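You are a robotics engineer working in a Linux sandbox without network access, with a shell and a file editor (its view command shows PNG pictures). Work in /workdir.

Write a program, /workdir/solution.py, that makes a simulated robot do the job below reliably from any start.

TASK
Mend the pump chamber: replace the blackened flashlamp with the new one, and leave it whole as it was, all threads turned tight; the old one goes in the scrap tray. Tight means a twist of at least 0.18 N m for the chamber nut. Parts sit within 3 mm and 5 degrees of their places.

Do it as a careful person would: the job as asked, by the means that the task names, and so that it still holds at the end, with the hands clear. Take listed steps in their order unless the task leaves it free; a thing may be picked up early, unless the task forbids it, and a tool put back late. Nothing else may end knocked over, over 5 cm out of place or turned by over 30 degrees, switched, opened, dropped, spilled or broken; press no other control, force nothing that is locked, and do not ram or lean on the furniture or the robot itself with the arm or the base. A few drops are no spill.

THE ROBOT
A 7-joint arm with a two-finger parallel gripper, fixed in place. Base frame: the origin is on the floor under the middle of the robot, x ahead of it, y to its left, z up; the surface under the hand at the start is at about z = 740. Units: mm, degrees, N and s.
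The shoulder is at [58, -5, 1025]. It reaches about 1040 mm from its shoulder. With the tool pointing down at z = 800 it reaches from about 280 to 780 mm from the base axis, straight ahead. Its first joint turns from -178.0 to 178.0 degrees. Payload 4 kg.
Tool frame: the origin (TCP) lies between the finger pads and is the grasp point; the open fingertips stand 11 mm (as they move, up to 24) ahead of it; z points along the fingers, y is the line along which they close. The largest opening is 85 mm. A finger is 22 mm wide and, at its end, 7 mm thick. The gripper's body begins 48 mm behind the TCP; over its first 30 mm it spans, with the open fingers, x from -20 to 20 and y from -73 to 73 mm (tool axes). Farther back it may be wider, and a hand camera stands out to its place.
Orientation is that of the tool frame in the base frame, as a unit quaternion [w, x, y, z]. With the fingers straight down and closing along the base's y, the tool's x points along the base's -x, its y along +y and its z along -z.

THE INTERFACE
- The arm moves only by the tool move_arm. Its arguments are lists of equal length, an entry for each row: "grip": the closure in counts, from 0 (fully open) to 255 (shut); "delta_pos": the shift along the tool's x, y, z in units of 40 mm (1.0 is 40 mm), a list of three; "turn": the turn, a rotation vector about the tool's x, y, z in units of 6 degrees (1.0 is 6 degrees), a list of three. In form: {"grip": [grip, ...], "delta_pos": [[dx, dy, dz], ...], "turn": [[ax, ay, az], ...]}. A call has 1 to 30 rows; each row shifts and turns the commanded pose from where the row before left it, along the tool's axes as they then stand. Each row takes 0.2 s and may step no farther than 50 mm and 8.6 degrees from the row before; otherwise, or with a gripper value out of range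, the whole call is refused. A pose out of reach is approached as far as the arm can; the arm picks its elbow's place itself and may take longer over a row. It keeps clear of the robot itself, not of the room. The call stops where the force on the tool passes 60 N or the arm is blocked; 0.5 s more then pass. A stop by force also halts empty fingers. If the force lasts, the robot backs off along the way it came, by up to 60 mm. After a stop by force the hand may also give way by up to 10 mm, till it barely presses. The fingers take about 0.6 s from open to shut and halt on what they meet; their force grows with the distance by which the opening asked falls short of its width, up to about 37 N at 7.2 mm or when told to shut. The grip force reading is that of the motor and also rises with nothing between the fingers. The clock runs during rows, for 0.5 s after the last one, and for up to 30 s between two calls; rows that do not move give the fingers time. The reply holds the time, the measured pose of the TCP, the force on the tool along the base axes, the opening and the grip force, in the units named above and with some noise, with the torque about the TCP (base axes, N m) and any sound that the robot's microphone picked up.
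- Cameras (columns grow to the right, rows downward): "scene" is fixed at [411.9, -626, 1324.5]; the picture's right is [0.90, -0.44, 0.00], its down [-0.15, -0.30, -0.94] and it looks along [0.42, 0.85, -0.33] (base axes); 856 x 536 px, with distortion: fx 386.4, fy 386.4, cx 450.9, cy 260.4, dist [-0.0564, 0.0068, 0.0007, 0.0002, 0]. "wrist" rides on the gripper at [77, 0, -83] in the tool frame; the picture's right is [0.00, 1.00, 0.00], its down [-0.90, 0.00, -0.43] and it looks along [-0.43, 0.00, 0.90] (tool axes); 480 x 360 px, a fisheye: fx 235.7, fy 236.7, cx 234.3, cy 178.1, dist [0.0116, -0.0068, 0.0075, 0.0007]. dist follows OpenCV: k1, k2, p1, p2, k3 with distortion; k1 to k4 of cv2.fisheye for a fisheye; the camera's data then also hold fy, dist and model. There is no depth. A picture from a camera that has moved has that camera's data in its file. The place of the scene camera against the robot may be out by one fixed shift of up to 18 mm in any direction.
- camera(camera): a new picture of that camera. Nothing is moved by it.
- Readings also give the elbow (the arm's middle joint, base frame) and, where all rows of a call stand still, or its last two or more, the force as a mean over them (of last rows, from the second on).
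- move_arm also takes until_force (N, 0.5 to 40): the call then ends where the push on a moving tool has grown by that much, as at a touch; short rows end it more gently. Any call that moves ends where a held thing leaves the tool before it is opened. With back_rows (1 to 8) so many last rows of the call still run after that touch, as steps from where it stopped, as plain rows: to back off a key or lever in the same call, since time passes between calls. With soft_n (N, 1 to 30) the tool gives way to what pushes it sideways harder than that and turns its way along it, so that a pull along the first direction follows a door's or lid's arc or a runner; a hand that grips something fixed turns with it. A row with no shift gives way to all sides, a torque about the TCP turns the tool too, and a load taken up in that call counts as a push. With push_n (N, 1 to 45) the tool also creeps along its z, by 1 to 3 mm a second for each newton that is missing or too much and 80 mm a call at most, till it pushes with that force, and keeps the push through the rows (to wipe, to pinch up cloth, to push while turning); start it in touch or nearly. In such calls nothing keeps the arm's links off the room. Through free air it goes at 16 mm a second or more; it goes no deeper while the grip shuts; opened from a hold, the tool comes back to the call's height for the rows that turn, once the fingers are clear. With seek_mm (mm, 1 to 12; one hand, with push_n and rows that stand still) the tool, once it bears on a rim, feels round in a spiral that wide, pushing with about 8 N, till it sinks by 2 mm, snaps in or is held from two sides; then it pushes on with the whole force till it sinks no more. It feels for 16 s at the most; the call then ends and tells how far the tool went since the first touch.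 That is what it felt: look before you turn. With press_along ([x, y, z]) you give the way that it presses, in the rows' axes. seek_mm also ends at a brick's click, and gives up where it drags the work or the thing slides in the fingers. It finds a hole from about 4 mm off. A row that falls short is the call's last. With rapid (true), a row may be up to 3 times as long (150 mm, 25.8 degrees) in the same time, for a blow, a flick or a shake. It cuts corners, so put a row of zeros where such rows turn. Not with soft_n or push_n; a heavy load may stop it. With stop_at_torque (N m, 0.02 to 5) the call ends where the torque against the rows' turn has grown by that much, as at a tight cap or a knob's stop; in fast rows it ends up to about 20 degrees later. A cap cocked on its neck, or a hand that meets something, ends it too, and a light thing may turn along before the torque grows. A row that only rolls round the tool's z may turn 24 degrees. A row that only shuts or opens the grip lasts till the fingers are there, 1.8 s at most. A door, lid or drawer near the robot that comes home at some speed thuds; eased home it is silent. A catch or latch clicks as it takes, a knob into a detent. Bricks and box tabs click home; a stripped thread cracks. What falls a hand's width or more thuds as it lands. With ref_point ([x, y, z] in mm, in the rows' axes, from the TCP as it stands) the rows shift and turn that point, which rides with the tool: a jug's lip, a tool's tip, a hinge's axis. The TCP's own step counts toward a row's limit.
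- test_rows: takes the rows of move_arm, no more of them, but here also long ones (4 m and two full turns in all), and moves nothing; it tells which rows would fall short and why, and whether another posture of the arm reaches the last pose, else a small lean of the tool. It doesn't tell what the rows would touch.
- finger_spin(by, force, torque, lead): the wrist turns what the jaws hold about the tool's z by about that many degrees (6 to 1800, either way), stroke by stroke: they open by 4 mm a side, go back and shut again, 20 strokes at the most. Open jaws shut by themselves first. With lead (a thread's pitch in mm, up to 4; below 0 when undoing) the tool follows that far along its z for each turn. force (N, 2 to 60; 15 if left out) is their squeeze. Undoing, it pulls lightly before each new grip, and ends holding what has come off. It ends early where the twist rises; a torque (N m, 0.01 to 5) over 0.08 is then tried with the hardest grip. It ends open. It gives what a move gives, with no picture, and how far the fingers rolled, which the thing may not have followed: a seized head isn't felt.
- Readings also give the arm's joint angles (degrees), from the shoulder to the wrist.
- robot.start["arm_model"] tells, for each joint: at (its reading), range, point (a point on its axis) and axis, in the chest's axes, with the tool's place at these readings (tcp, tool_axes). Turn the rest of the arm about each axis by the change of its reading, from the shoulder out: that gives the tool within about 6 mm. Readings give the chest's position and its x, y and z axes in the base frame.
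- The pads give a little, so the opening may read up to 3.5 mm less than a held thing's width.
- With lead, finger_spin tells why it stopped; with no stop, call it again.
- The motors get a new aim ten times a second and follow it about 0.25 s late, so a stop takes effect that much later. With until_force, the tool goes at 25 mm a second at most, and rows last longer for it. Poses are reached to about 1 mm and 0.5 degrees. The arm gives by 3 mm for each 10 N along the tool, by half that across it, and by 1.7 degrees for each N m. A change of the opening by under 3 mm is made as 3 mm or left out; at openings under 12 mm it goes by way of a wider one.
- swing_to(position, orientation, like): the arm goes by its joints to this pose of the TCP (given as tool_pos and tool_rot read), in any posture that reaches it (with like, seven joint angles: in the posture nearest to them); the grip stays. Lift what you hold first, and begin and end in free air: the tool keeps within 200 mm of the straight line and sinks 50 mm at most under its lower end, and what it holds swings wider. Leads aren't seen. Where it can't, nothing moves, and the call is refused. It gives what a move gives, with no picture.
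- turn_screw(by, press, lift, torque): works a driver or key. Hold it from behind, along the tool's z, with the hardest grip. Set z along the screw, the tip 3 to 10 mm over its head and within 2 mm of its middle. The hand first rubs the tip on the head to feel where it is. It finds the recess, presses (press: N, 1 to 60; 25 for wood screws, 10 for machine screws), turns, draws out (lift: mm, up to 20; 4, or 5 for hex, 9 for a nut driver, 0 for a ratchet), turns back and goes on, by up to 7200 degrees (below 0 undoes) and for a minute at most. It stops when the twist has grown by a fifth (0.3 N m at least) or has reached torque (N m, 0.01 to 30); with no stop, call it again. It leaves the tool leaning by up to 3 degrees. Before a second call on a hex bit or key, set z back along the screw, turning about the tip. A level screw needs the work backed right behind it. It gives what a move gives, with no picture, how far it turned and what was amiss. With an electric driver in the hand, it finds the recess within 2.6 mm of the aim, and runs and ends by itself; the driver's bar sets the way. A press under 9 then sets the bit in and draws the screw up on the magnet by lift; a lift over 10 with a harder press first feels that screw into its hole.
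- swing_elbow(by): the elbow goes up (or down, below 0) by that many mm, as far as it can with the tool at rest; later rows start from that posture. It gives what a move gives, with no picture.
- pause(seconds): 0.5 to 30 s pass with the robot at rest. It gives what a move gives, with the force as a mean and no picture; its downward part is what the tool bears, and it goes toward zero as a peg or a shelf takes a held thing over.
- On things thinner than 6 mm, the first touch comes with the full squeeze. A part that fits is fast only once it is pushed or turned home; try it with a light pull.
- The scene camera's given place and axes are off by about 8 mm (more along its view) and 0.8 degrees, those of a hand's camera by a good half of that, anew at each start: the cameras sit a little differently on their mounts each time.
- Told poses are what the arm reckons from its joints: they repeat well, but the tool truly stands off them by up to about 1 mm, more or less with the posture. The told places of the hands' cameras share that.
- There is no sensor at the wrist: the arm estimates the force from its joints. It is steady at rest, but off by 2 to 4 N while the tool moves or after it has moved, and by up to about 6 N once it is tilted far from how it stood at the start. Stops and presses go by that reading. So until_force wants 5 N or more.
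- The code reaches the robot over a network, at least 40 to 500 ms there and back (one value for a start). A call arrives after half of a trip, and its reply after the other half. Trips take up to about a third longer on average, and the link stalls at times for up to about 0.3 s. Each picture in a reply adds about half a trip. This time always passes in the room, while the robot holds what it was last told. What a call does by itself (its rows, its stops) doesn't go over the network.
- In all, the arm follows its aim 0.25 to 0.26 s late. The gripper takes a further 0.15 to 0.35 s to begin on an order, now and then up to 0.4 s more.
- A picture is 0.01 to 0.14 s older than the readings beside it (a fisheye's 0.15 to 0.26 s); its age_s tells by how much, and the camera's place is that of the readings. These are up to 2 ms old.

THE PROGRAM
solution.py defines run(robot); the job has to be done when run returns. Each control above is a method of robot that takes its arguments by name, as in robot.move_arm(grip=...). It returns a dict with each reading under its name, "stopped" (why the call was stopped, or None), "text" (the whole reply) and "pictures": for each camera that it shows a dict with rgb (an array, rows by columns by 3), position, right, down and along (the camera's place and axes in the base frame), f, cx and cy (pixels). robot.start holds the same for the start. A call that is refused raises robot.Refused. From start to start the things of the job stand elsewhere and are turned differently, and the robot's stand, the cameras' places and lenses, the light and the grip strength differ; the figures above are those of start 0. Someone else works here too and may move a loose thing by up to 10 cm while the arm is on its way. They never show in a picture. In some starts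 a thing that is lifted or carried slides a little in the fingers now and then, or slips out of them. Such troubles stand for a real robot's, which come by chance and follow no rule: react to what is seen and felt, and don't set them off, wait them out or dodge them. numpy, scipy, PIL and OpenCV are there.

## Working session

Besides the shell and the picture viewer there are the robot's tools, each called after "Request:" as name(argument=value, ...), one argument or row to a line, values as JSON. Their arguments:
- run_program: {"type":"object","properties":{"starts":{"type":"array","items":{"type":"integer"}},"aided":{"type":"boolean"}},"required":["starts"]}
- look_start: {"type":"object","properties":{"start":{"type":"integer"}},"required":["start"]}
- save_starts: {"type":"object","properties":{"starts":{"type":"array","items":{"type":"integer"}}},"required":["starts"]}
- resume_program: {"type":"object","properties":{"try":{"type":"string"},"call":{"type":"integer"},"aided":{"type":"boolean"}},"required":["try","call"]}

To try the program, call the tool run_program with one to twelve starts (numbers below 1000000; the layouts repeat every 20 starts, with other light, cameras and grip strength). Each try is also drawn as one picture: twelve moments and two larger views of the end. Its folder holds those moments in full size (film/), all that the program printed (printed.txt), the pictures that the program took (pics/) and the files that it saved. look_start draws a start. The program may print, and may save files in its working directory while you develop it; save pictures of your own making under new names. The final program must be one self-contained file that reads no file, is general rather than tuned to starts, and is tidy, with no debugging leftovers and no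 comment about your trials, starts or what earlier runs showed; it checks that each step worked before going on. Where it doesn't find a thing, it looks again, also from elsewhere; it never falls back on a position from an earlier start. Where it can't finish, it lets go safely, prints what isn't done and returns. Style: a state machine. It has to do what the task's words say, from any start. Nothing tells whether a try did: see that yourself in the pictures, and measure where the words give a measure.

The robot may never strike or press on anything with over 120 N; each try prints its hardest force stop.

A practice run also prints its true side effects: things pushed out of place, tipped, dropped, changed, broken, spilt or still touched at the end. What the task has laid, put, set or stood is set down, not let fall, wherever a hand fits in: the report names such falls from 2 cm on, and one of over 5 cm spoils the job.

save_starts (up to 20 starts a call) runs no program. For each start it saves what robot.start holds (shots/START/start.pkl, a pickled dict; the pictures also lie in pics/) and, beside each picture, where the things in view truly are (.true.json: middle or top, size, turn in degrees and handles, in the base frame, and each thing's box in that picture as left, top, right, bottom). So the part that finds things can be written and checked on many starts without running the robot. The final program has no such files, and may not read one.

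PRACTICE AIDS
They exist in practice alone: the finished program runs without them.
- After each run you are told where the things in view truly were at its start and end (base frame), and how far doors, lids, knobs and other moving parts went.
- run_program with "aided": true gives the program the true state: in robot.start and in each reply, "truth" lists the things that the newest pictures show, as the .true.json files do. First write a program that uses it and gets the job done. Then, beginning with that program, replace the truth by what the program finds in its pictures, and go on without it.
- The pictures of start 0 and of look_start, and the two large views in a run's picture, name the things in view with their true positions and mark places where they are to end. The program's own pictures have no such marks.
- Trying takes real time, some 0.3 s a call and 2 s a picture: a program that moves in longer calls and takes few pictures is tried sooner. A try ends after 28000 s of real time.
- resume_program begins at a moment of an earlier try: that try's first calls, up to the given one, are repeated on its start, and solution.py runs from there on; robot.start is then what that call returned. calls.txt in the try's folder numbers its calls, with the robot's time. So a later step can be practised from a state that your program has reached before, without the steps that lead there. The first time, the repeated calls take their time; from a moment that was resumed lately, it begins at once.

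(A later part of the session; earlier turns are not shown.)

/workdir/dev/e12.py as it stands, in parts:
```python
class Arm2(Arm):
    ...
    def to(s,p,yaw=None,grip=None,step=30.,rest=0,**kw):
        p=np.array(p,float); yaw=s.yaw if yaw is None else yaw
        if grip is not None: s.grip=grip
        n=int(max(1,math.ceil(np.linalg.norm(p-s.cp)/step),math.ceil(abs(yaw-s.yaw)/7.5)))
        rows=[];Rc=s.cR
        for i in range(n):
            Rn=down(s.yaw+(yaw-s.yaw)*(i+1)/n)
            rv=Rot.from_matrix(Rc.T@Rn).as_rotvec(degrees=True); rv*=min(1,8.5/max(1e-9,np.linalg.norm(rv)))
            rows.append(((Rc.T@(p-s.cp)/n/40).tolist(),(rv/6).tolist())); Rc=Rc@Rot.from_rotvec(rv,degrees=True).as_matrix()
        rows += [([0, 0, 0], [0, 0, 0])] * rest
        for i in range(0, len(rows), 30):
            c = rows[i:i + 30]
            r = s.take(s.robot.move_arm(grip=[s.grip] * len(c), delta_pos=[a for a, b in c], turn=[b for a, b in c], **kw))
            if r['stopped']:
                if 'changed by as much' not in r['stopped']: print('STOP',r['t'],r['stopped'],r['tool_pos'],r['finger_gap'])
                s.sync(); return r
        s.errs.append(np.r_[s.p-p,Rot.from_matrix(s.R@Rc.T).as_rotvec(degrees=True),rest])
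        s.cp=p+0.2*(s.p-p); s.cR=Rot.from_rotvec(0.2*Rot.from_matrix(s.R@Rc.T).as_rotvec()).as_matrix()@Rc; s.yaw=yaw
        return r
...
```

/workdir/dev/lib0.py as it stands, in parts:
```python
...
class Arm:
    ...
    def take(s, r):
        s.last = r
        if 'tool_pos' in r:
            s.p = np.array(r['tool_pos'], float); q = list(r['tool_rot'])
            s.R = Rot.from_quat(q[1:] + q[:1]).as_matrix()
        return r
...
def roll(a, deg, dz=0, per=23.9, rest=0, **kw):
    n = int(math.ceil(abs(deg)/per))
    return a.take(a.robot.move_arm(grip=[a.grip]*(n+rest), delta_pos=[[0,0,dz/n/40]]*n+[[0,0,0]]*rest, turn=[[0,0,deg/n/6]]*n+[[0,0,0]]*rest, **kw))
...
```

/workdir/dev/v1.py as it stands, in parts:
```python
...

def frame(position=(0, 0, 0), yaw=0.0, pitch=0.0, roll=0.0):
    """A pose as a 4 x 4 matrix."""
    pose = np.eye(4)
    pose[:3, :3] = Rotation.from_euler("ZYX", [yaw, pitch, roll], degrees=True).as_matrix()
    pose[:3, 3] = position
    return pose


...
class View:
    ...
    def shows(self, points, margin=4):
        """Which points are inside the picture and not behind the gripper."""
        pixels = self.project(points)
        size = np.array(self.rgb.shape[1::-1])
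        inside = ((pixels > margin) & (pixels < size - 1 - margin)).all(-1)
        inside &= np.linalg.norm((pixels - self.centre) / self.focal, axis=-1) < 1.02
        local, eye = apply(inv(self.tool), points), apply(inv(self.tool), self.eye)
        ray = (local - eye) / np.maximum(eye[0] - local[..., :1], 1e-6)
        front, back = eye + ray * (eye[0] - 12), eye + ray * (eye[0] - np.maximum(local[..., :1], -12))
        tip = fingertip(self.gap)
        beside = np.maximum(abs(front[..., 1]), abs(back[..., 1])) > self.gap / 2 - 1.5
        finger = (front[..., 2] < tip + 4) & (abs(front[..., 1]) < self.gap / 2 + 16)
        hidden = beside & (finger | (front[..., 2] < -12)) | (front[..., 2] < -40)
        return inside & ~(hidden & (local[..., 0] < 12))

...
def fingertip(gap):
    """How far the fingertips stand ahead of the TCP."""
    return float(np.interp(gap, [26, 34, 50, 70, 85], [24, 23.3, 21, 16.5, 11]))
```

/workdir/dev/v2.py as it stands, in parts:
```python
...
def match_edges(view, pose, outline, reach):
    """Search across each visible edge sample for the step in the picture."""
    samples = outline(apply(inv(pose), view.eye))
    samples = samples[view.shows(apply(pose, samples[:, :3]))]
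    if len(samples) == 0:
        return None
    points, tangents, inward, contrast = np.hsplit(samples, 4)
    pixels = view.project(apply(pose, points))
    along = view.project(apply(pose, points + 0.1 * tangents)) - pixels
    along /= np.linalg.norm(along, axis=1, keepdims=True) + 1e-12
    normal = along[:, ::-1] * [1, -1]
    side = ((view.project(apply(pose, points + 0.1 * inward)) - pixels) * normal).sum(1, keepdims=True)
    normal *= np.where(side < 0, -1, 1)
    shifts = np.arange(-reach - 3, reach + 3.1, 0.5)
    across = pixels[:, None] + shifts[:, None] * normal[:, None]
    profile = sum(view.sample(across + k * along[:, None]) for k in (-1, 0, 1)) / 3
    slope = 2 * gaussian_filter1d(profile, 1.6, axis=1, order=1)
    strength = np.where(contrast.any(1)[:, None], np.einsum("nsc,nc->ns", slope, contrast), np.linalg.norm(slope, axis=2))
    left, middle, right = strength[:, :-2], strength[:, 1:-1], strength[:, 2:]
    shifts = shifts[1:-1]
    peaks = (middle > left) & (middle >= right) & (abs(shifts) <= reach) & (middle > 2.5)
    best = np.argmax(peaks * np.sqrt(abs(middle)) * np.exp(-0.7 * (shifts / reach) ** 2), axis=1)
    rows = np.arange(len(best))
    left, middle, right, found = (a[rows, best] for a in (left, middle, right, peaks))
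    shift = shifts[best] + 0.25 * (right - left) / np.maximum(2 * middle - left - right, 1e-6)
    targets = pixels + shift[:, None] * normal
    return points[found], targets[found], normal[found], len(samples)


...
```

View /workdir/v/a.png

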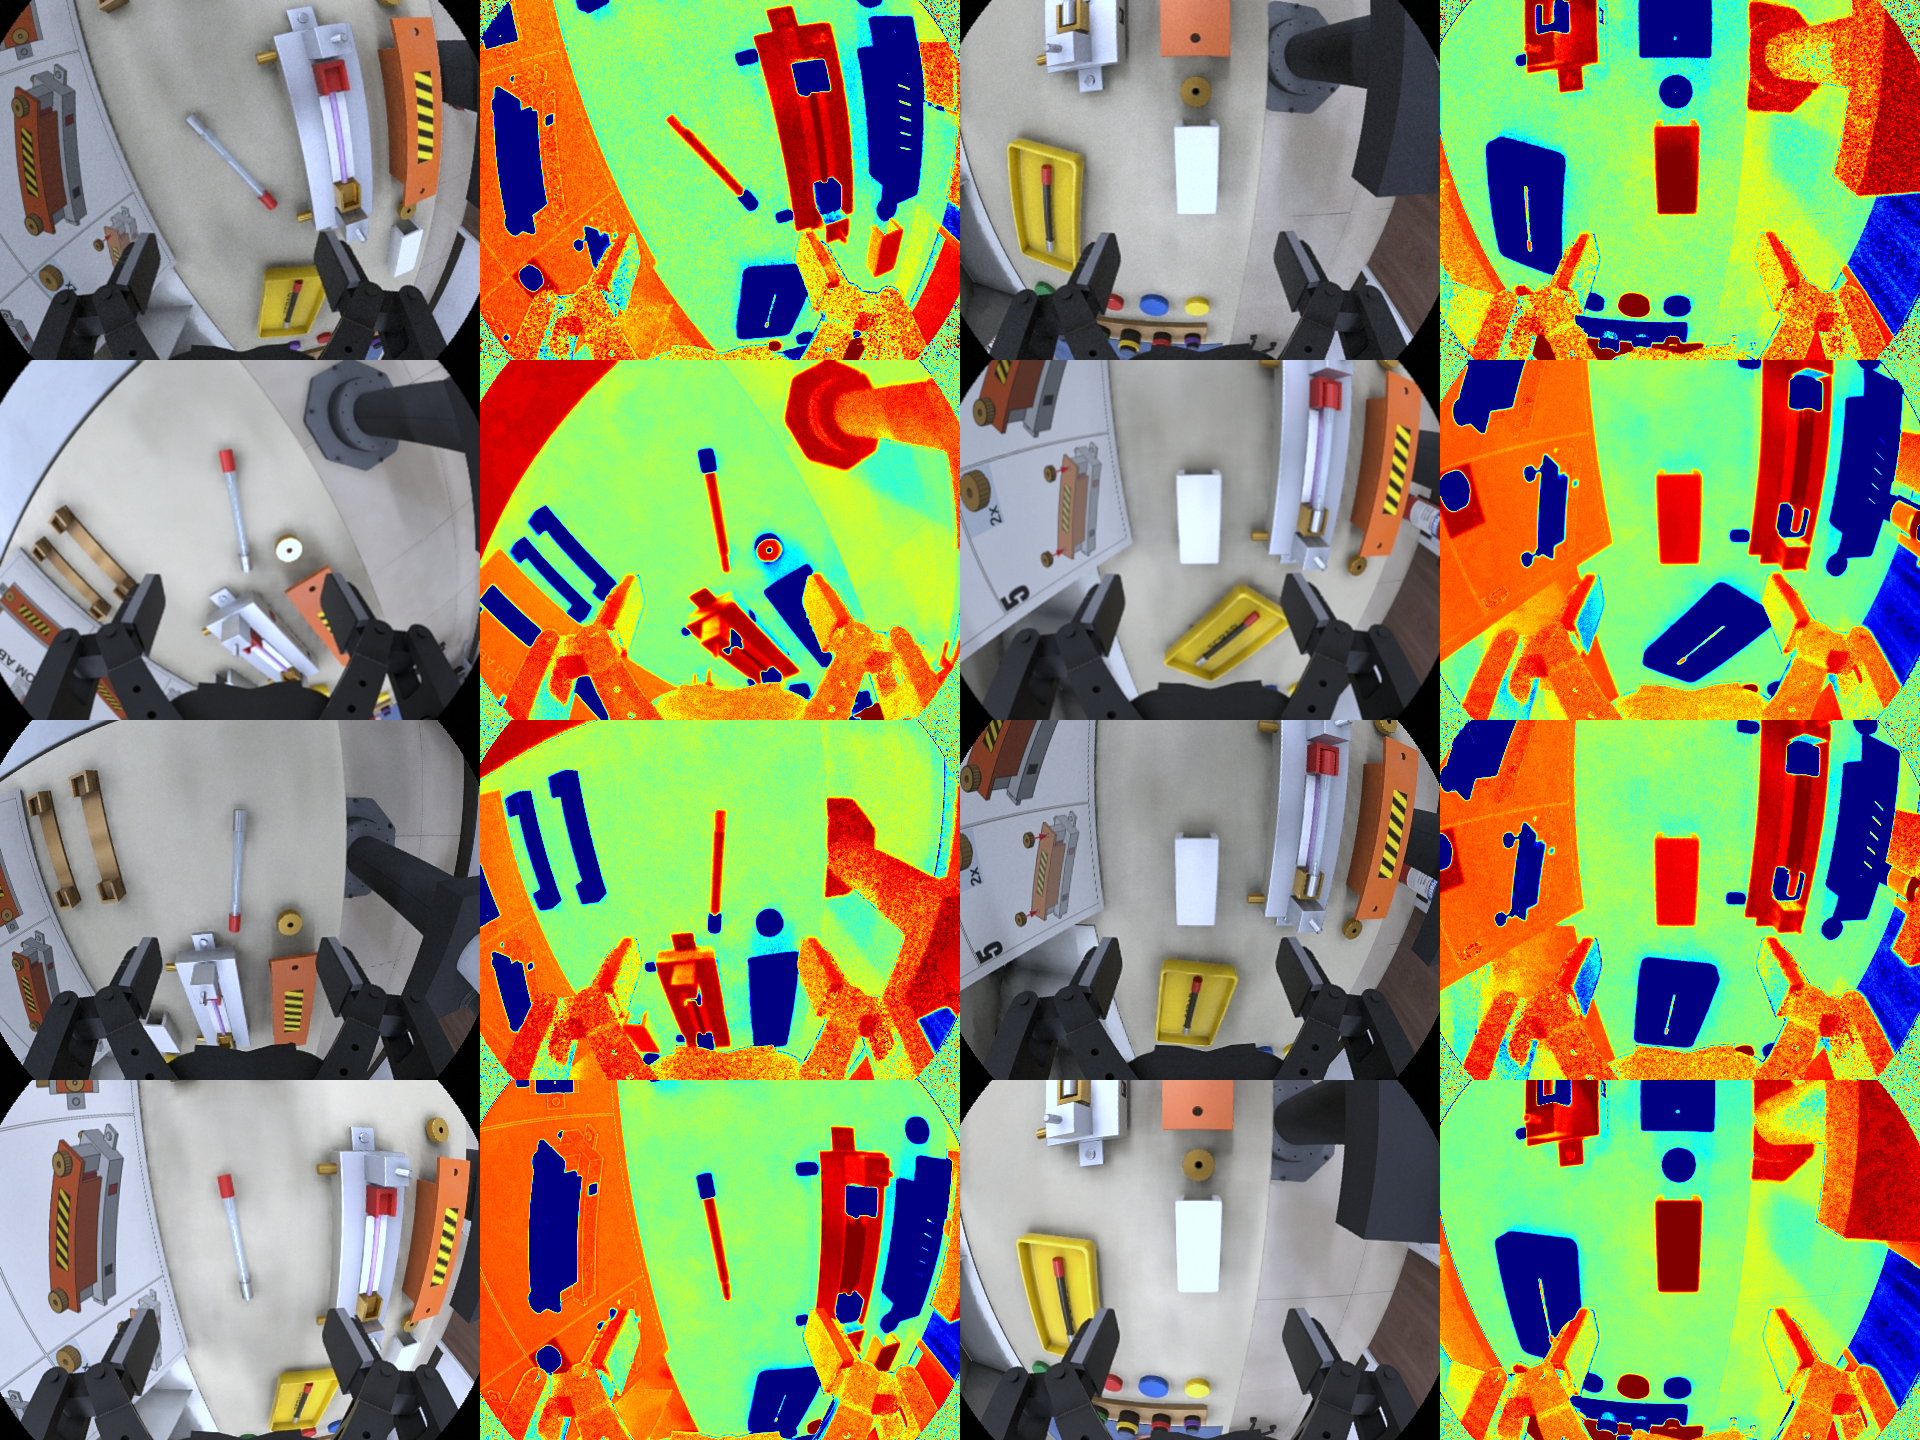

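```bash
cd /workdir && mkdir -p src && cat > src/vis.py <<'E'
"""Replace the blackened flashlamp of a pump chamber.

The hand camera is calibrated on the chamber's cover. Each part is found by its colours, measured
by its edges, watched while it is carried, and lowered till it touches. Units: mm, degrees, N.
"""
import math
from dataclasses import dataclass
from enum import Enum
from functools import partial
from typing import Callable

import cv2
import numpy as np
from numpy.linalg import inv, norm
from scipy.ndimage import gaussian_filter1d
from scipy.optimize import least_squares
from scipy.spatial.transform import Rotation

# ---------------------------------------------------------------------------------- geometry

UP = np.array([0.0, 0.0, 1.0])


def frame(position=(0, 0, 0), yaw=0.0, pitch=0.0, roll=0.0):
    """A pose as a 4 x 4 matrix."""
    pose = np.eye(4)
    pose[:3, :3] = Rotation.from_euler("ZYX", [yaw, pitch, roll], degrees=True).as_matrix()
    pose[:3, 3] = position
    return pose


def apply(pose, points):
    return np.asarray(points, float) @ pose[:3, :3].T + pose[:3, 3]


def place_of(pose):
    return pose[:3, 3].copy()


def yaw_of(pose):
    return math.degrees(math.atan2(pose[1, 0], pose[0, 0]))


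def at_height(position, height):
    return np.array([position[0], position[1], height])


def nearest(angle, to, period=360):
    """The angle, give or take whole periods, that is nearest to another."""
    return to + (angle - to + period / 2) % period - period / 2


def grid(half_length, half_width, step):
    """Points in the plane z = 0, with x along the columns and y along the rows."""
    x, y = (step * np.arange(-math.ceil(half / step), math.ceil(half / step) + 1) for half in (half_length, half_width))
    return np.stack([*np.meshgrid(x, y), np.zeros((len(y), len(x)))], axis=-1)


def fingertip(gap):
    """How far the fingertips stand ahead of the TCP."""
    return float(np.interp(gap, [26, 34, 50, 70, 85], [24, 23.3, 21, 16.5, 11]))


# ---------------------------------------------------------------------------------- pictures

class View:
    """A picture of the hand camera, with the pose and the opening of the hand that took it."""

    def __init__(self, picture, tool, gap, mount, gain):
        self.rgb = (picture["rgb"] * gain).astype(np.float32)
        self.focal = np.array([picture["f"], picture["fy"]])
        self.centre = np.array([picture["cx"], picture["cy"]])
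        self.dist = np.asarray(picture["dist"], float)
        self.told = np.eye(4)
        self.told[:3] = np.column_stack([picture[key] for key in ("right", "down", "along", "position")])
        self.tool, self.gap = tool, gap
        self.camera = self.told @ mount

    @property
    def eye(self):
        return self.camera[:3, 3]

    def project(self, points):
        local = (points - self.eye) @ self.camera[:3, :3]
        off_axis = np.maximum(np.hypot(local[..., 0], local[..., 1]), 1e-9)
        angle = np.arctan2(off_axis, local[..., 2])
        radius = angle * np.polyval([*self.dist[::-1], 1.0], angle ** 2)
        return local[..., :2] * (radius / off_axis)[..., None] * self.focal + self.centre

    def shows(self, points):
        """Which points are inside the picture and not behind the gripper."""
        pixels = self.project(points)
        inside = ((pixels > 4) & (pixels < np.array(self.rgb.shape[1::-1]) - 5)).all(-1)
        inside &= norm((pixels - self.centre) / self.focal, axis=-1) < 1.05
        local, eye = apply(inv(self.tool), points), apply(inv(self.tool), self.eye)
        ray = (local - eye) / np.maximum(eye[0] - local[..., :1], 1e-6)
        front, back = eye + ray * (eye[0] - 12), eye + ray * (eye[0] - np.maximum(local[..., :1], -12))
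        beside = np.maximum(abs(front[..., 1]), abs(back[..., 1])) > self.gap / 2 - 1.5
        finger = (front[..., 2] < fingertip(self.gap) + 4) & (abs(front[..., 1]) < self.gap / 2 + 16)
        hidden = beside & (finger | (front[..., 2] < -12)) | (front[..., 2] < -41)
        return inside & ~(hidden & (local[..., 0] < 12))

    def sample(self, pixels):
        columns, rows = np.moveaxis(pixels.astype(np.float32), -1, 0)
        return cv2.remap(self.rgb, columns, rows, cv2.INTER_LINEAR, borderMode=cv2.BORDER_REPLICATE)

    def colours(self, points):
        """Masks of the named colours at a grid of points. The bench counts as neutral grey."""
        red, green, blue = np.moveaxis(self.sample(self.project(points)), -1, 0)
        light = (red + green + blue) / 3
        tint = (blue - red) / (light + 10)
        redness, yellowness = (red - green) / (red + 10), (green - blue) / (red + 10)
        masks = {
            "bench": (tint > -0.17) & (tint < 0.07) & (abs(redness) < 0.1) & (light > 70),
            "pale": (tint > 0.09) & (light > 60),
            "dark": light < 100,
            "red": (redness > 0.3) & (yellowness < 0.05),
            "orange": (redness > 0.25) & (yellowness > 0.02) & (redness > yellowness),
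            "yellow": (yellowness > 0.3) & (redness < 0.2),
            "brass": ((yellowness > 0.17) | (light > 240) & (redness < -0.03)) & (redness < 0.42),
        }
        seen = self.shows(points)
        return {name: mask & seen for name, mask in masks.items()}


# ---------------------------------------------------------------------------------- edges

# The mix of red, green and blue that is higher on the inner side of an edge.
REDDER, BLUER, DARKER, ANY = np.array([[1.0, -1, 0], [-1, 0, 1], [-1, 0, 0], [0, 0, 0]])


def edge(points, tangents, inward, contrast):
    """Edge samples as rows: place, direction, the way to the inner side, and contrast."""
    return np.hstack(np.broadcast_arrays(points, tangents, inward, contrast))


def line(start, end, inward, contrast, step):
    start, span = np.array(start, float), np.subtract(end, start)
    tangent = span / norm(span)
    places = np.linspace(1.5, norm(span) - 1.5, int(norm(span) / step))
    return edge(start + places[:, None] * tangent, tangent, np.array(inward, float), contrast)


def ring(radius, height, contrast, count):
    angles = np.linspace(0, 2 * math.pi, count, endpoint=False)
    spokes = np.column_stack([np.cos(angles), np.sin(angles), 0 * angles])
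    return edge(radius * spokes + height * UP, np.cross(UP, spokes), -spokes, contrast)


def rectangle(length, width, height, contrast):
    """The two ends, then the two long sides."""
    x, y = length / 2, width / 2
    ends = [line((s * x, -y, height), (s * x, y, height), (-s, 0, 0), contrast, 1.5) for s in (1, -1)]
    return ends + [line((-x, s * y, height), (x, s * y, height), (0, -s, 0), contrast, 3.0) for s in (1, -1)]


def facing(sides, eye, towards):
    """Those sides of a block whose walls face the eye, or those whose walls don't."""
    return [side for side in sides if ((eye - side[0, :3]) @ side[0, 6:9] < 0) == towards]


def base_outline(eye):
    return facing(rectangle(188, 66, 24, BLUER), eye, False)


def cover_outline(eye):
    return rectangle(89.9, 21.9, 17.5, -REDDER) + facing(rectangle(187.6, 49.6, 17.5, REDDER), eye, False)


def nut_outline(eye):
    return [ring(12.7, 7, ANY, 48), ring(3.1, 7, DARKER, 16)]


def reflector_outline(eye):
    top = facing(rectangle(81, 36, 15, BLUER - DARKER), eye, False) + facing(rectangle(81, 36, 15, ANY), eye, True)
    return top + facing(rectangle(81, 36, -15, BLUER)[2:], eye, True)


def tray_outline(eye):
    return facing(rectangle(165, 90, 11, -BLUER), eye, False)


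def lamp_outline(glass, eye):
    """The red cap is at +x."""
    axis = np.array([1.0, 0.0, 0.0])
    bearing, distance = math.atan2(eye[2], eye[1]), max(math.hypot(eye[1], eye[2]), 7.0)

    def spokes(angles):
        return np.stack([0 * angles, np.cos(bearing + angles), np.sin(bearing + angles)], axis=-1)

    def arc(x, radius, inward, contrast, behind=False):
        rim = spokes(math.pi * behind + np.linspace(-0.9, 0.9, 9))
        return edge(x * axis + radius * rim, np.cross(axis, rim), inward * axis, contrast)

    edges = [arc(60.9, 5.9, -1, REDDER, eye[0] > 61), arc(-60.9, 5.9, 1, BLUER, eye[0] < -61),
             arc(43, 6 if eye[0] > 43 else 5.5, 1, REDDER)]
    sections = (43, 61, 6, REDDER, 2), (-43, 43, 4.5, glass, 4), (-61, -43, 5.8, BLUER, 2)
    for start, end, radius, contrast, step in sections:
        for spoke in spokes(math.acos(radius / distance) * np.array([1, -1])):
            edges.append(line(start * axis + radius * spoke, end * axis + radius * spoke, -spoke, contrast, step))
    return edges


@dataclass
class Matches:
    """Edge points of a model and the steps found for them in a picture."""
    view: View
    points: np.ndarray
    pixels: np.ndarray
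    normals: np.ndarray
    sought: int

    def misfit(self, pose):
        return ((self.view.project(apply(pose, self.points)) - self.pixels) * self.normals).sum(1)


def match_edges(view, pose, outline, reach):
    """Search across each visible edge sample, so many pixels either way, for its step."""
    samples = np.vstack(outline(apply(inv(pose), view.eye)))
    points, tangents, inward, contrast = np.hsplit(samples, 4)
    pixels = view.project(apply(pose, points))
    along = view.project(apply(pose, points + 0.1 * tangents)) - pixels
    along /= norm(along, axis=1, keepdims=True) + 1e-12
    normals = along[:, ::-1] * [1, -1]
    normals[((view.project(apply(pose, points + 0.1 * inward)) - pixels) * normals).sum(1) < 0] *= -1

    shifts = np.arange(-reach - 3, reach + 3.1, 0.5)
    across = pixels[:, None] + shifts[:, None] * normals[:, None]
    profile = sum(view.sample(across + k * along[:, None]) for k in (-1, 0, 1)) / 3
    slope = 2 * gaussian_filter1d(profile, 1.6, axis=1, order=1)
    strength = np.where(contrast.any(1)[:, None], np.einsum("nsc,nc->ns", slope, contrast), norm(slope, axis=2) / 2)
    left, middle, right, shifts = strength[:, :-2], strength[:, 1:-1], strength[:, 2:], shifts[1:-1]
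    peaks = (middle > left) & (middle >= right) & (abs(shifts) <= reach) & (middle > 2.5)
    best = np.argmax(peaks * np.sqrt(abs(middle)) * np.exp(-0.7 * (shifts / reach) ** 2), axis=1)
    left, middle, right, found = (values[np.arange(len(best)), best] for values in (left, middle, right, peaks))
    shift = shifts[best] + 0.25 * (right - left) / np.maximum(2 * middle - left - right, 1e-6)

    seen = view.shows(apply(pose, points))
    found &= seen
    return Matches(view, points[found], (pixels + shift[:, None] * normals)[found], normals[found], seen.sum())


def fit_pose(views, outline, pose, doubt, reaches=(8, 4, 2.5, 2.5)):
    """Refine a pose, given the doubt in its own x, y, z, yaw, pitch and roll.

    Gives the pose and the share of the outline that the pictures confirm.
    """
    doubt = np.array(doubt, float)
    free = np.flatnonzero(doubt)

    def moved(values):
        step = np.zeros(6)
        step[free] = values
        return pose @ frame(step[:3], *step[3:])

    def errors(values, matches):
        trial = moved(values)
        return np.concatenate([found.misfit(trial) for found in matches] + [values / doubt[free]])

    values, matches = np.zeros(len(free)), []
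    for reach in reaches:
        matches = [match_edges(view, moved(values), outline, reach) for view in views]
        values = least_squares(errors, values, args=(matches,), loss="cauchy", f_scale=reach / 5, max_nfev=15).x
    confirmed = sum(np.sum(abs(found.misfit(moved(values))) < 1.0) for found in matches)
    return moved(values), confirmed / max(sum(found.sought for found in matches), 30)


# ---------------------------------------------------------------------------------- parts

@dataclass
class Patch:
    """An area of a part's plan, and the share of it that has a colour (or, if negative, lacks it)."""
    colour: str
    share: float
    area: Callable

    def agreement(self, share):
        return np.minimum(share / self.share if self.share > 0 else (share - 1) / self.share, 1.0)


def box(length, width, x_middle=0.0):
    return lambda x, y: (abs(x - x_middle) <= length / 2) & (abs(y) <= width / 2)


def border(length, width, breadth):
    return lambda x, y: box(length + 2 * breadth, width + 2 * breadth)(x, y) & ~box(length, width)(x, y)


def annulus(inner, outer):
    return lambda x, y: (np.hypot(x, y) >= inner) & (np.hypot(x, y) <= outer)


@dataclass
class Kind:
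    """How a kind of part looks and is held. Its origin is its middle, its x its length."""
    size: tuple
    outline: Callable
    patches: tuple
    levels: tuple           # heights at which its plan shows these colours
    period: int             # the turn after which it looks the same; 0 if it is round
    thickness: float = 0.0  # between the fingers
    opening: float = 0.0    # of the fingers as they come down round it
    depth: float = 0.0      # of its middle under the TCP

    def plan(self, view, points):
        """For each patch, where its colour is seen at all of the part's levels above these points."""
        layers = [view.colours(points + level * UP) for level in self.levels]
        return [np.all([layer[patch.colour] for layer in layers], axis=0) for patch in self.patches]

    def likeness(self, view, pose):
        """How well the visible share of the part at this pose has the part's colours, from 0 to 1."""
        local = grid(self.size[0] / 2, self.size[1] / 2, 1.5)
        points = apply(pose, local)
        seen = np.all([view.shows(points + level * UP) for level in self.levels], axis=0)
        areas = [seen & patch.area(local[..., 0], local[..., 1]) for patch in self.patches]
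        return min((patch.agreement(mask[area].mean()) for patch, mask, area
                    in zip(self.patches, self.plan(view, points), areas) if patch.share > 0 and area.any()), default=0)

    def candidates(self, view, middle, radius, step=1.5):
        """Level poses round a point at which the picture has the part's colours, the best first."""
        points = grid(radius + self.size[0] / 2, radius + self.size[0] / 2, step) + middle
        masks = [mask.astype(np.float32) for mask in self.plan(view, points)]
        reach = math.hypot(*self.size[:2]) / 2 + 10
        best, best_yaw = np.zeros(points.shape[:2]), np.zeros(points.shape[:2])
        for yaw in range(0, max(self.period, 1), 4):
            x, y, _ = np.moveaxis(apply(frame(yaw=-yaw), grid(reach, reach, step)), -1, 0)
            score = 1.0
            for patch, mask in zip(self.patches, masks):
                kernel = patch.area(x, y).astype(np.float32)
                score = score * patch.agreement(cv2.filter2D(mask, -1, kernel / kernel.sum()))
            best_yaw[score > best] = yaw
            best = np.maximum(best, score)
        best[norm(points - middle, axis=-1) > radius] = 0
        for _ in range(6):
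            peak = np.unravel_index(np.argmax(best), best.shape)
            if best[peak] < 0.3:
                return
            yield frame(points[peak], best_yaw[peak]), best[peak]
            best[norm(points - points[peak], axis=-1) < 20] = 0

    def measure(self, view, pose, reaches=(8, 4, 2.5, 2.5)):
        """The pose of the part lying level near this pose, and how sure that is, from 0 to 1."""
        pose, confirmed = fit_pose([view], self.outline, pose, (5, 5, 0, 5 * bool(self.period), 0, 0), reaches)
        return pose, min(confirmed, self.likeness(view, pose))


def lamp_kind(glass, contrast):
    patches = (Patch("red", 1, box(15, 8, 52)), Patch(glass, 1, box(80, 5)), Patch(glass, -1, border(130, 17, 5)))
    return Kind((122, 12, 12), partial(lamp_outline, contrast), patches, (0,), 360, 9.5, 26, 19.5)


NEW_LAMP = lamp_kind("pale", BLUER)
OLD_LAMP = lamp_kind("dark", DARKER)
NUT = Kind((26, 26, 14), nut_outline, (Patch("brass", 1, annulus(5, 11.5)), Patch("brass", -1, annulus(14.5, 19))),
           (7, 0), 0, 26, 45, 19)
REFLECTOR = Kind((81, 36, 30), reflector_outline, (Patch("pale", 1, box(78, 33)), Patch("pale", -1, border(84, 39, 5))),
                 (15, 0), 180, 36, 55, 17)
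COVER = Kind((188, 50, 35), cover_outline, (Patch("yellow", 0.45, box(88, 20)), Patch("orange", 1, border(94, 26, 10))),
             (17.5,), 180, 50, 70, 20)
TRAY = Kind((165, 90, 22), tray_outline, (Patch("yellow", 0.9, box(160, 85)), Patch("yellow", -1, border(170, 95, 6))),
            (11, 0), 180)
E
cat > dev/data.py <<'E'
import pickle,glob,sys,cv2,numpy as np
sys.path.insert(0,'/workdir/src')
from vis import *
np.set_printoptions(precision=2,suppress=True,linewidth=200)
STARTS=[1,2,3,4,5,6,7,8,9,10,11,13]
def load(f,mount=np.eye(4),gain=np.ones(3)):
    p=pickle.load(open(f,'rb')); T=np.eye(4); q=list(p['tool_rot']); T[:3,:3]=Rotation.from_quat(q[1:]+q[:1]).as_matrix(); T[:3,3]=p['tool_pos']
    v=View(p,T,p['gap'],mount,gain); t=p.get('truth') or []; v.truth=t['things'] if isinstance(t,dict) else t; v.file=f; return v
def files(s,tag): return sorted(glob.glob(f'/workdir/runs/019_start{s}/*_{tag}.pkl'))
def truth(v,key): return [t for t in v.truth if key in t['name'] and 'centre' in t]
CAL=pickle.load(open('/workdir/dev/cal.pkl','rb')); GAIN={}
for s in STARTS:
    v=load(files(s,'high')[0],CAL[s][0]); P=apply(CAL[s][1],grid(150,140,4)-61*UP); c=np.median(v.sample(v.project(P))[v.shows(P)],0); GAIN[s]=c[1]/c
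def view(s,f): return load(f,CAL[s][0],GAIN[s])
KINDS={'nut':NUT,'cover':COVER,'refl':REFLECTOR,'new':NEW_LAMP,'black':OLD_LAMP,'tray':TRAY}
def draw(v,pose,outline,size=(400,400),text=''):
    S=np.vstack(outline(apply(inv(pose),v.eye))); P=apply(pose,S[:,:3]); px=v.project(P); ok=v.shows(P)
    lo,hi=px.min(0)-14,px.max(0)+14; k=min(size[0]/(hi-lo)[0],size[1]/(hi-lo)[1]); c=(lo+hi)/2
    A=np.array([[k,0,size[0]/2-k*c[0]],[0,k,size[1]/2-k*c[1]]]); im=cv2.warpAffine(np.clip(v.rgb,0,255).astype(np.uint8)[...,::-1],A,size,flags=cv2.INTER_CUBIC)
    for p,o in zip(px@A[:,:2].T+A[:,2],ok): cv2.circle(im,tuple(np.round(p).astype(int).tolist()),1,(0,200,0) if o else (255,0,255),-1)
    cv2.putText(im,text,(3,12),0,.4,(255,0,0)); return im
def sheet(ims,cols,out='/workdir/v/a.png'):
    ims=list(ims)
    while len(ims)%cols: ims.append(ims[0]*0)
    cv2.imwrite(out,np.vstack([np.hstack(ims[i:i+cols]) for i in range(0,len(ims),cols)]))
E
cat > dev/t4.py <<'E'
from data import *
rng=np.random.default_rng(0)
for key in sys.argv[1].split(','):
  ims=[]; K=KINDS[key]
  for tag in ['find','hover','at','shut','up','pre','down','left']:
    R={0:[],1:[]}
    for s in STARTS:
        for f in files(s,tag+'_'+key):
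            v=view(s,f); T=sorted(truth(v,key),key=lambda t:norm(t['centre']-v.tool[:3,3]))
            if not T: continue
            t=T[0]; P0=frame(t['centre'],t['yaw']); P0[2,3]+=.5*(key=='cover')
            if norm((t['centre']-v.tool[:3,3])[:2])>30: continue
            if tag in('find','hover','at','left','shut'):
                P,sc=fit_pose([v],K.outline,P0@frame([*rng.uniform(-2,2,2),0],rng.uniform(-2,2)),[5,5,0,5*(key!='nut'),0,0])
            else:
                if key=='nut': P0=frame(t['centre'],yaw_of(v.tool))
                P,sc=fit_pose([v],K.outline,P0@frame([rng.uniform(-1,1),0,rng.uniform(-2,2)]),[3,.3,3,.3*(key!='nut'),0,0])
            D=inv(P0)@P; d=v.tool[:3,:3].T@(P[:3,3]-P0[:3,3]); over=int(norm((P0-CAL[s][1])[0,3])<8 and norm((P0-CAL[s][1])[1,3])<90)
            R[over].append([*d,yaw_of(D),sc,K.likeness(v,P)])
            if tag in sys.argv[2:] : ims.append(draw(v,P,K.outline,(240,240) if key=='nut' else (160,400),f'{s} {tag} {sc:.2f}'))
    for o in R:
        if R[o]: A=np.array(R[o]); print(key,tag,'CH' if o else 'be',len(A),'mean',A.mean(0),'sd',A.std(0)[:4],'min',A[:,4:].min(0))
  if ims: sheet(ims[:48],8 if key=='nut' else 12)
E
time python3 dev/t4.py new,black,cover,refl,nut pre
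```

```text
new find be 13 mean [ 0.27 -0.13 -0.   -0.46  0.7   1.  ] sd [0.63 0.48 0.   0.59] min [0.57 0.96]
new hover be 13 mean [ 0.47 -0.18 -0.   -0.35  0.75  0.93] sd [1.17 0.44 0.   0.2 ] min [0.67 0.84]
new at be 12 mean [-0.18 -0.08  0.   -0.33  0.73  0.89] sd [1.51 0.41 0.   0.23] min [0.65 0.66]
new shut be 12 mean [-1.04 -0.21  0.   -0.57  0.63  0.94] sd [1.19 0.37 0.01 0.68] min [0.37 0.72]
new up be 12 mean [-1.49 -0.18  2.1  -0.14  0.75  0.84] sd [0.97 0.3  1.37 0.23] min [0.57 0.68]
new pre CH 12 mean [-1.41  0.39  1.25 -0.31  0.62  0.83] sd [1.32 0.34 2.33 0.29] min [0.43 0.66]
new down CH 12 mean [-1.73  0.26  2.15  0.04  0.65  0.84] sd [0.87 0.36 1.02 0.86] min [0.51 0.68]
new left CH 12 mean [-0.52  0.14 -0.    0.07  0.49  0.99] sd [0.51 1.16 0.   0.59] min [0.41 0.94]
black find CH 12 mean [-1.12 -0.17  0.   -0.1   0.77  0.67] sd [0.33 0.35 0.   0.22] min [0.68 0.4 ]
black hover CH 12 mean [-0.58 -0.04 -0.   -0.12  0.79  0.75] sd [1.32 0.3  0.   0.15] min [0.7 0.4]
black at CH 12 mean [-0.94 -0.04  0.   -0.26  0.66  0.98] sd [0.26 0.23 0.   0.23] min [0.59 0.91]
black shut CH 12 mean [-0.6   0.04 -0.   -0.25  0.63  0.98] sd [1.25 0.4  0.   0.54] min [0.48 0.88]
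black up CH 12 mean [-1.46  0.06  1.11 -0.08  0.82  0.97] sd [0.52 0.25 0.52 0.42] min [0.77 0.9 ]
black pre be 12 mean [-0.62 -0.01  0.91 -0.12  0.85  1.  ] sd [0.57 0.31 0.61 0.22] min [0.8  0.97]
black down be 12 mean [-0.66 -0.24  0.19 -0.48  0.89  0.95] sd [0.58 0.54 0.48 0.35] min [0.85 0.8 ]
black left be 12 mean [-0.73 -0.06  0.   -0.21  0.82  0.95] sd [0.36 0.42 0.   0.22] min [0.74 0.86]
cover find be 13 mean [-0.13 -0.32  0.   -0.26  1.    0.98] sd [0.31 0.42 0.   0.18] min [0.98 0.8 ]
cover find CH 12 mean [-0.14 -0.16  0.   -0.13  0.99  0.98] sd [0.31 0.32 0.   0.12] min [0.99 0.79]
cover hover be 13 mean [-0.13 -0.33 -0.   -0.25  1.    1.  ] sd [0.36 0.39 0.   0.16] min [1.   0.99]
cover hover CH 12 mean [-0.1  -0.12  0.   -0.14  0.99  0.98] sd [0.28 0.3  0.   0.12] min [0.99 0.79]
cover at be 13 mean [-0.13 -0.18  0.   -0.24  1.    1.  ] sd [0.38 0.33 0.   0.17] min [0.97 1.  ]
cover at CH 12 mean [-0.07 -0.11  0.   -0.13  1.    1.  ] sd [0.3  0.27 0.   0.12] min [0.99 1.  ]
cover shut be 13 mean [-0.12 -0.06 -0.   -0.19  0.94  1.  ] sd [0.37 0.47 0.   0.2 ] min [0.83 1.  ]
cover shut CH 12 mean [-0.07 -0.02  0.   -0.09  0.94  1.  ] sd [0.34 0.37 0.   0.11] min [0.81 1.  ]
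cover up be 13 mean [-0.21 -0.14  0.28 -0.17  1.    1.  ] sd [0.36 0.33 0.32 0.19] min [0.99 1.  ]
cover up CH 12 mean [-0.05 -0.09  0.31 -0.1   1.    1.  ] sd [0.37 0.39 0.37 0.19] min [0.99 1.  ]
cover pre be 12 mean [ 0.   -0.11  0.29 -0.27  1.    1.  ] sd [0.36 0.32 0.36 0.26] min [1. 1.]
cover pre CH 12 mean [-0.08  0.05  0.32 -0.16  1.    1.  ] sd [0.4  0.37 0.28 0.16] min [0.99 1.  ]
cover down be 12 mean [-0.14 -0.12  0.59 -0.26  1.    1.  ] sd [0.41 0.5  0.21 0.19] min [1. 1.]
cover down CH 12 mean [ 0.09 -0.06  0.64 -0.25  1.    1.  ] sd [0.28 0.38 0.2  0.18] min [1. 1.]
cover left be 12 mean [-0.04 -0.14 -0.   -0.22  1.    0.99] sd [0.4  0.39 0.   0.14] min [1.   0.87]
cover left CH 12 mean [ 0.04 -0.09  0.   -0.25  0.99  1.  ] sd [0.35 0.48 0.   0.17] min [0.99 1.  ]
refl find be 12 mean [ 0.55 -0.43 -0.   -0.04  0.97  0.99] sd [0.4  0.39 0.   0.2 ] min [0.92 0.98]
refl find CH 12 mean [ 0.57 -1.66 -0.   -0.43  0.64  0.99] sd [0.28 0.36 0.   0.22] min [0.61 0.97]
refl hover be 12 mean [ 0.63 -0.27 -0.   -0.37  0.83  0.97] sd [0.45 0.28 0.   0.38] min [0.73 0.97]
refl hover CH 12 mean [ 0.67 -1.72 -0.   -0.47  0.64  0.98] sd [0.33 0.29 0.   0.22] min [0.6  0.98]
refl at be 12 mean [ 1.24  0.25  0.   -0.13  0.7   0.95] sd [0.45 0.3  0.   0.29] min [0.66 0.94]
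refl at CH 12 mean [ 1.22 -0.36  0.    0.45  0.57  0.97] sd [0.38 1.48 0.   1.19] min [0.49 0.96]
refl shut be 12 mean [ 1.07 -0.1   0.   -0.53  0.71  0.95] sd [0.65 0.36 0.   0.45] min [0.51 0.94]
refl shut CH 12 mean [ 1.26 -0.81 -0.   -1.03  0.67  0.97] sd [0.42 0.64 0.   1.12] min [0.64 0.95]
refl up be 12 mean [ 0.61  0.21  0.47 -0.29  0.73  0.95] sd [0.51 0.54 0.57 0.41] min [0.69 0.93]
refl up CH 12 mean [ 1.29 -0.48  0.04 -0.22  0.77  0.99] sd [0.54 0.53 0.27 0.24] min [0.71 0.98]
refl pre be 12 mean [ 0.96 -0.04  0.06 -0.38  0.75  0.95] sd [1.11 0.66 0.86 0.49] min [0.69 0.93]
refl pre CH 12 mean [ 1.06 -0.2   0.13 -0.03  0.68  1.  ] sd [0.54 0.71 0.37 0.49] min [0.64 1.  ]
refl down be 12 mean [ 1.13 -0.14  0.03 -0.15  0.73  0.95] sd [0.58 0.22 0.32 0.17] min [0.71 0.94]
refl down CH 12 mean [ 0.48 -0.54  0.59 -1.05  0.63  0.99] sd [0.58 0.4  0.44 0.84] min [0.55 0.98]
refl left be 12 mean [ 0.73 -0.23 -0.   -0.05  0.78  0.97] sd [0.41 0.39 0.   0.35] min [0.7  0.97]
refl left CH 12 mean [ 0.68 -1.84 -0.   -0.52  0.64  0.99] sd [0.45 0.35 0.01 0.31] min [0.6  0.98]
nut find be 25 mean [ 0.07 -0.28 -0.   -0.43  1.    0.73] sd [0.57 0.4  0.   1.1 ] min [0.97 0.43]
nut find CH 24 mean [ 0.06 -0.14 -0.    0.31  1.    0.71] sd [0.26 0.37 0.   1.15] min [0.97 0.27]
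nut hover be 25 mean [ 0.07 -0.19 -0.    0.1   1.    0.7 ] sd [0.48 0.4  0.   1.31] min [1.   0.16]
nut hover CH 24 mean [ 0.13 -0.13 -0.    0.04  1.    0.75] sd [0.27 0.39 0.   1.03] min [0.97 0.41]
nut at be 24 mean [-0.07 -0.09  0.   -0.31  0.95  0.91] sd [0.54 0.31 0.   1.15] min [0.84 0.67]
nut at CH 24 mean [ 0.03 -0.01  0.   -0.02  0.95  0.74] sd [0.33 0.37 0.   1.1 ] min [0.83 0.48]
nut shut be 24 mean [ 0.03 -0.04  0.    0.24  0.94  0.91] sd [0.49 0.41 0.   1.17] min [0.82 0.6 ]
nut shut CH 24 mean [ 0.12  0.05 -0.   -0.37  0.94  0.73] sd [0.33 0.23 0.   1.11] min [0.86 0.35]
nut up be 24 mean [ 0.44  0.09 -0.38 -0.    0.95  0.9 ] sd [0.43 0.45 0.6  0.  ] min [0.84 0.62]
nut up CH 24 mean [ 0.49 -0.08 -0.53 -0.    0.95  0.77] sd [0.43 0.31 0.47 0.  ] min [0.84 0.36]
nut pre be 24 mean [0.12 0.09 0.06 0.   0.93 0.91] sd [0.51 0.35 0.54 0.  ] min [0.78 0.61]
nut pre CH 24 mean [ 0.44  0.07 -0.42  0.    0.95  0.79] sd [0.5  0.32 0.55 0.  ] min [0.86 0.33]
nut down be 24 mean [ 0.17  0.   -0.19  0.    0.94  0.91] sd [0.47 0.33 0.33 0.  ] min [0.8  0.65]
nut down CH 24 mean [ 0.63  0.   -0.52 -0.    0.95  0.75] sd [0.38 0.26 0.45 0.  ] min [0.88 0.44]
nut left be 24 mean [ 0.13 -0.16 -0.    0.33  1.    0.78] sd [0.52 0.39 0.   1.01] min [1.  0.4]
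nut left CH 24 mean [ 0.24 -0.11 -0.   -0.07  1.    0.72] sd [0.38 0.3  0.   1.37] min [0.98 0.11]
real	0m18.186s
user	0m17.262s
sys	0m0.493s
```

```bash
cd /workdir && cat > dev/t6.py <<'E'
from data import *
# per-edge offsets (mm, + = found inside the model) at the true pose
for key,tags in (('new',['hover','at','up']),('refl',['find','hover','at','up'])):
  K=KINDS[key]; ims=[]
  for tag in tags:
    R={}
    for s in STARTS:
        f=files(s,tag+'_'+key)[-1]; v=view(s,f); t=truth(v,key)[0]; P=frame(t['centre'],t['yaw']); P[:2,3]+=CAL[s][1][:2,3]-np.round(CAL[s][1][:2,3],-1)
        if key=='refl' and apply(inv(P),v.eye)[0]<0: P=P@frame(yaw=180)
        P,_=fit_pose([v],K.outline,P,[0,2,0,1,0,0],(4,3))
        eye=apply(inv(P),v.eye); row=[]
        for e in K.outline(eye):
            m=match_edges(v,P,lambda _:[e],5); k=np.median(abs(((v.project(apply(P,m.points+e[0,6:9]))-v.project(apply(P,m.points)))*m.normals).sum(1))) if len(m.points) else 1
            row.append(-np.median(m.misfit(P))/k if len(m.points)>2 else np.nan)
        R.setdefault((bool(eye[0]>0),len(row)),[]).append(row)
        if s in(1,2,3,7): ims.append(draw(v,P,K.outline,(320,480) if key=='refl' else (160,900),f'{s} {tag}'))
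    for k in R: print(key,tag,k,np.nanmedian(R[k],0),np.nanstd(R[k],0))
  sheet(ims[-12:],12 if key=='new' else 6,f'v/{key}.png')
E
python3 dev/t6.py
```

```text
new hover (False, 9) [ 0.57  1.36 -1.66  0.28  0.44  0.27  0.27  1.81  1.5 ] [0.51 0.63 0.55 0.12 0.16 0.15 0.09 0.44 0.78]
new hover (True, 9) [ 0.68  0.54 -0.82  0.2   0.24  0.26  0.3   1.99  1.86] [0.54 0.82 0.41 0.11 0.06 0.1  0.1  0.81 1.  ]
new at (False, 9) [ 0.3   1.82 -1.58  0.25  0.36 -0.05 -0.14  2.12  1.35] [0.43 0.42 0.52 0.1  0.13 0.06 0.05 0.45 0.32]
new at (True, 9) [ 0.45  0.74 -0.92  0.15  0.21 -0.13 -0.09  1.78  2.5 ] [0.57 0.84 0.31 0.04 0.04 0.03 0.05 0.62 0.32]
new up (False, 9) [ 0.49  1.68 -1.85 -0.09  0.06  0.3   0.13  0.67  0.21] [0.71 0.5  0.7  0.   0.04 0.45 0.39 1.04 0.63]
new up (True, 9) [ 0.42  0.41 -0.88  0.26  0.21  0.23  0.27  0.84   nan] [0.3  0.39 0.3  0.1  0.08 0.27 0.16 0.63  nan]
refl find (True, 4) [ 1.07  0.38  0.43 -0.58] [0.31 0.09 0.08 0.36]
refl hover (True, 4) [ 1.07  0.31  0.5  -0.77] [0.33 0.14 0.16 0.34]
refl at (True, 4) [ 1.11  0.09  1.04 -1.48] [0.41 0.32 0.28 0.35]
refl up (True, 4) [ 1.23  0.7   0.35 -0.9 ] [0.64 0.76 0.47 0.31]/workdir/dev/t6.py:17: RuntimeWarning: All-NaN slice encountered
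  for k in R: print(key,tag,k,np.nanmedian(R[k],0),np.nanstd(R[k],0))
numpy/lib/_nanfunctions_impl.py:2015: RuntimeWarning: Degrees of freedom <= 0 for slice.
  var = nanvar(a, axis=axis, dtype=dtype, out=out, ddof=ddof,
```

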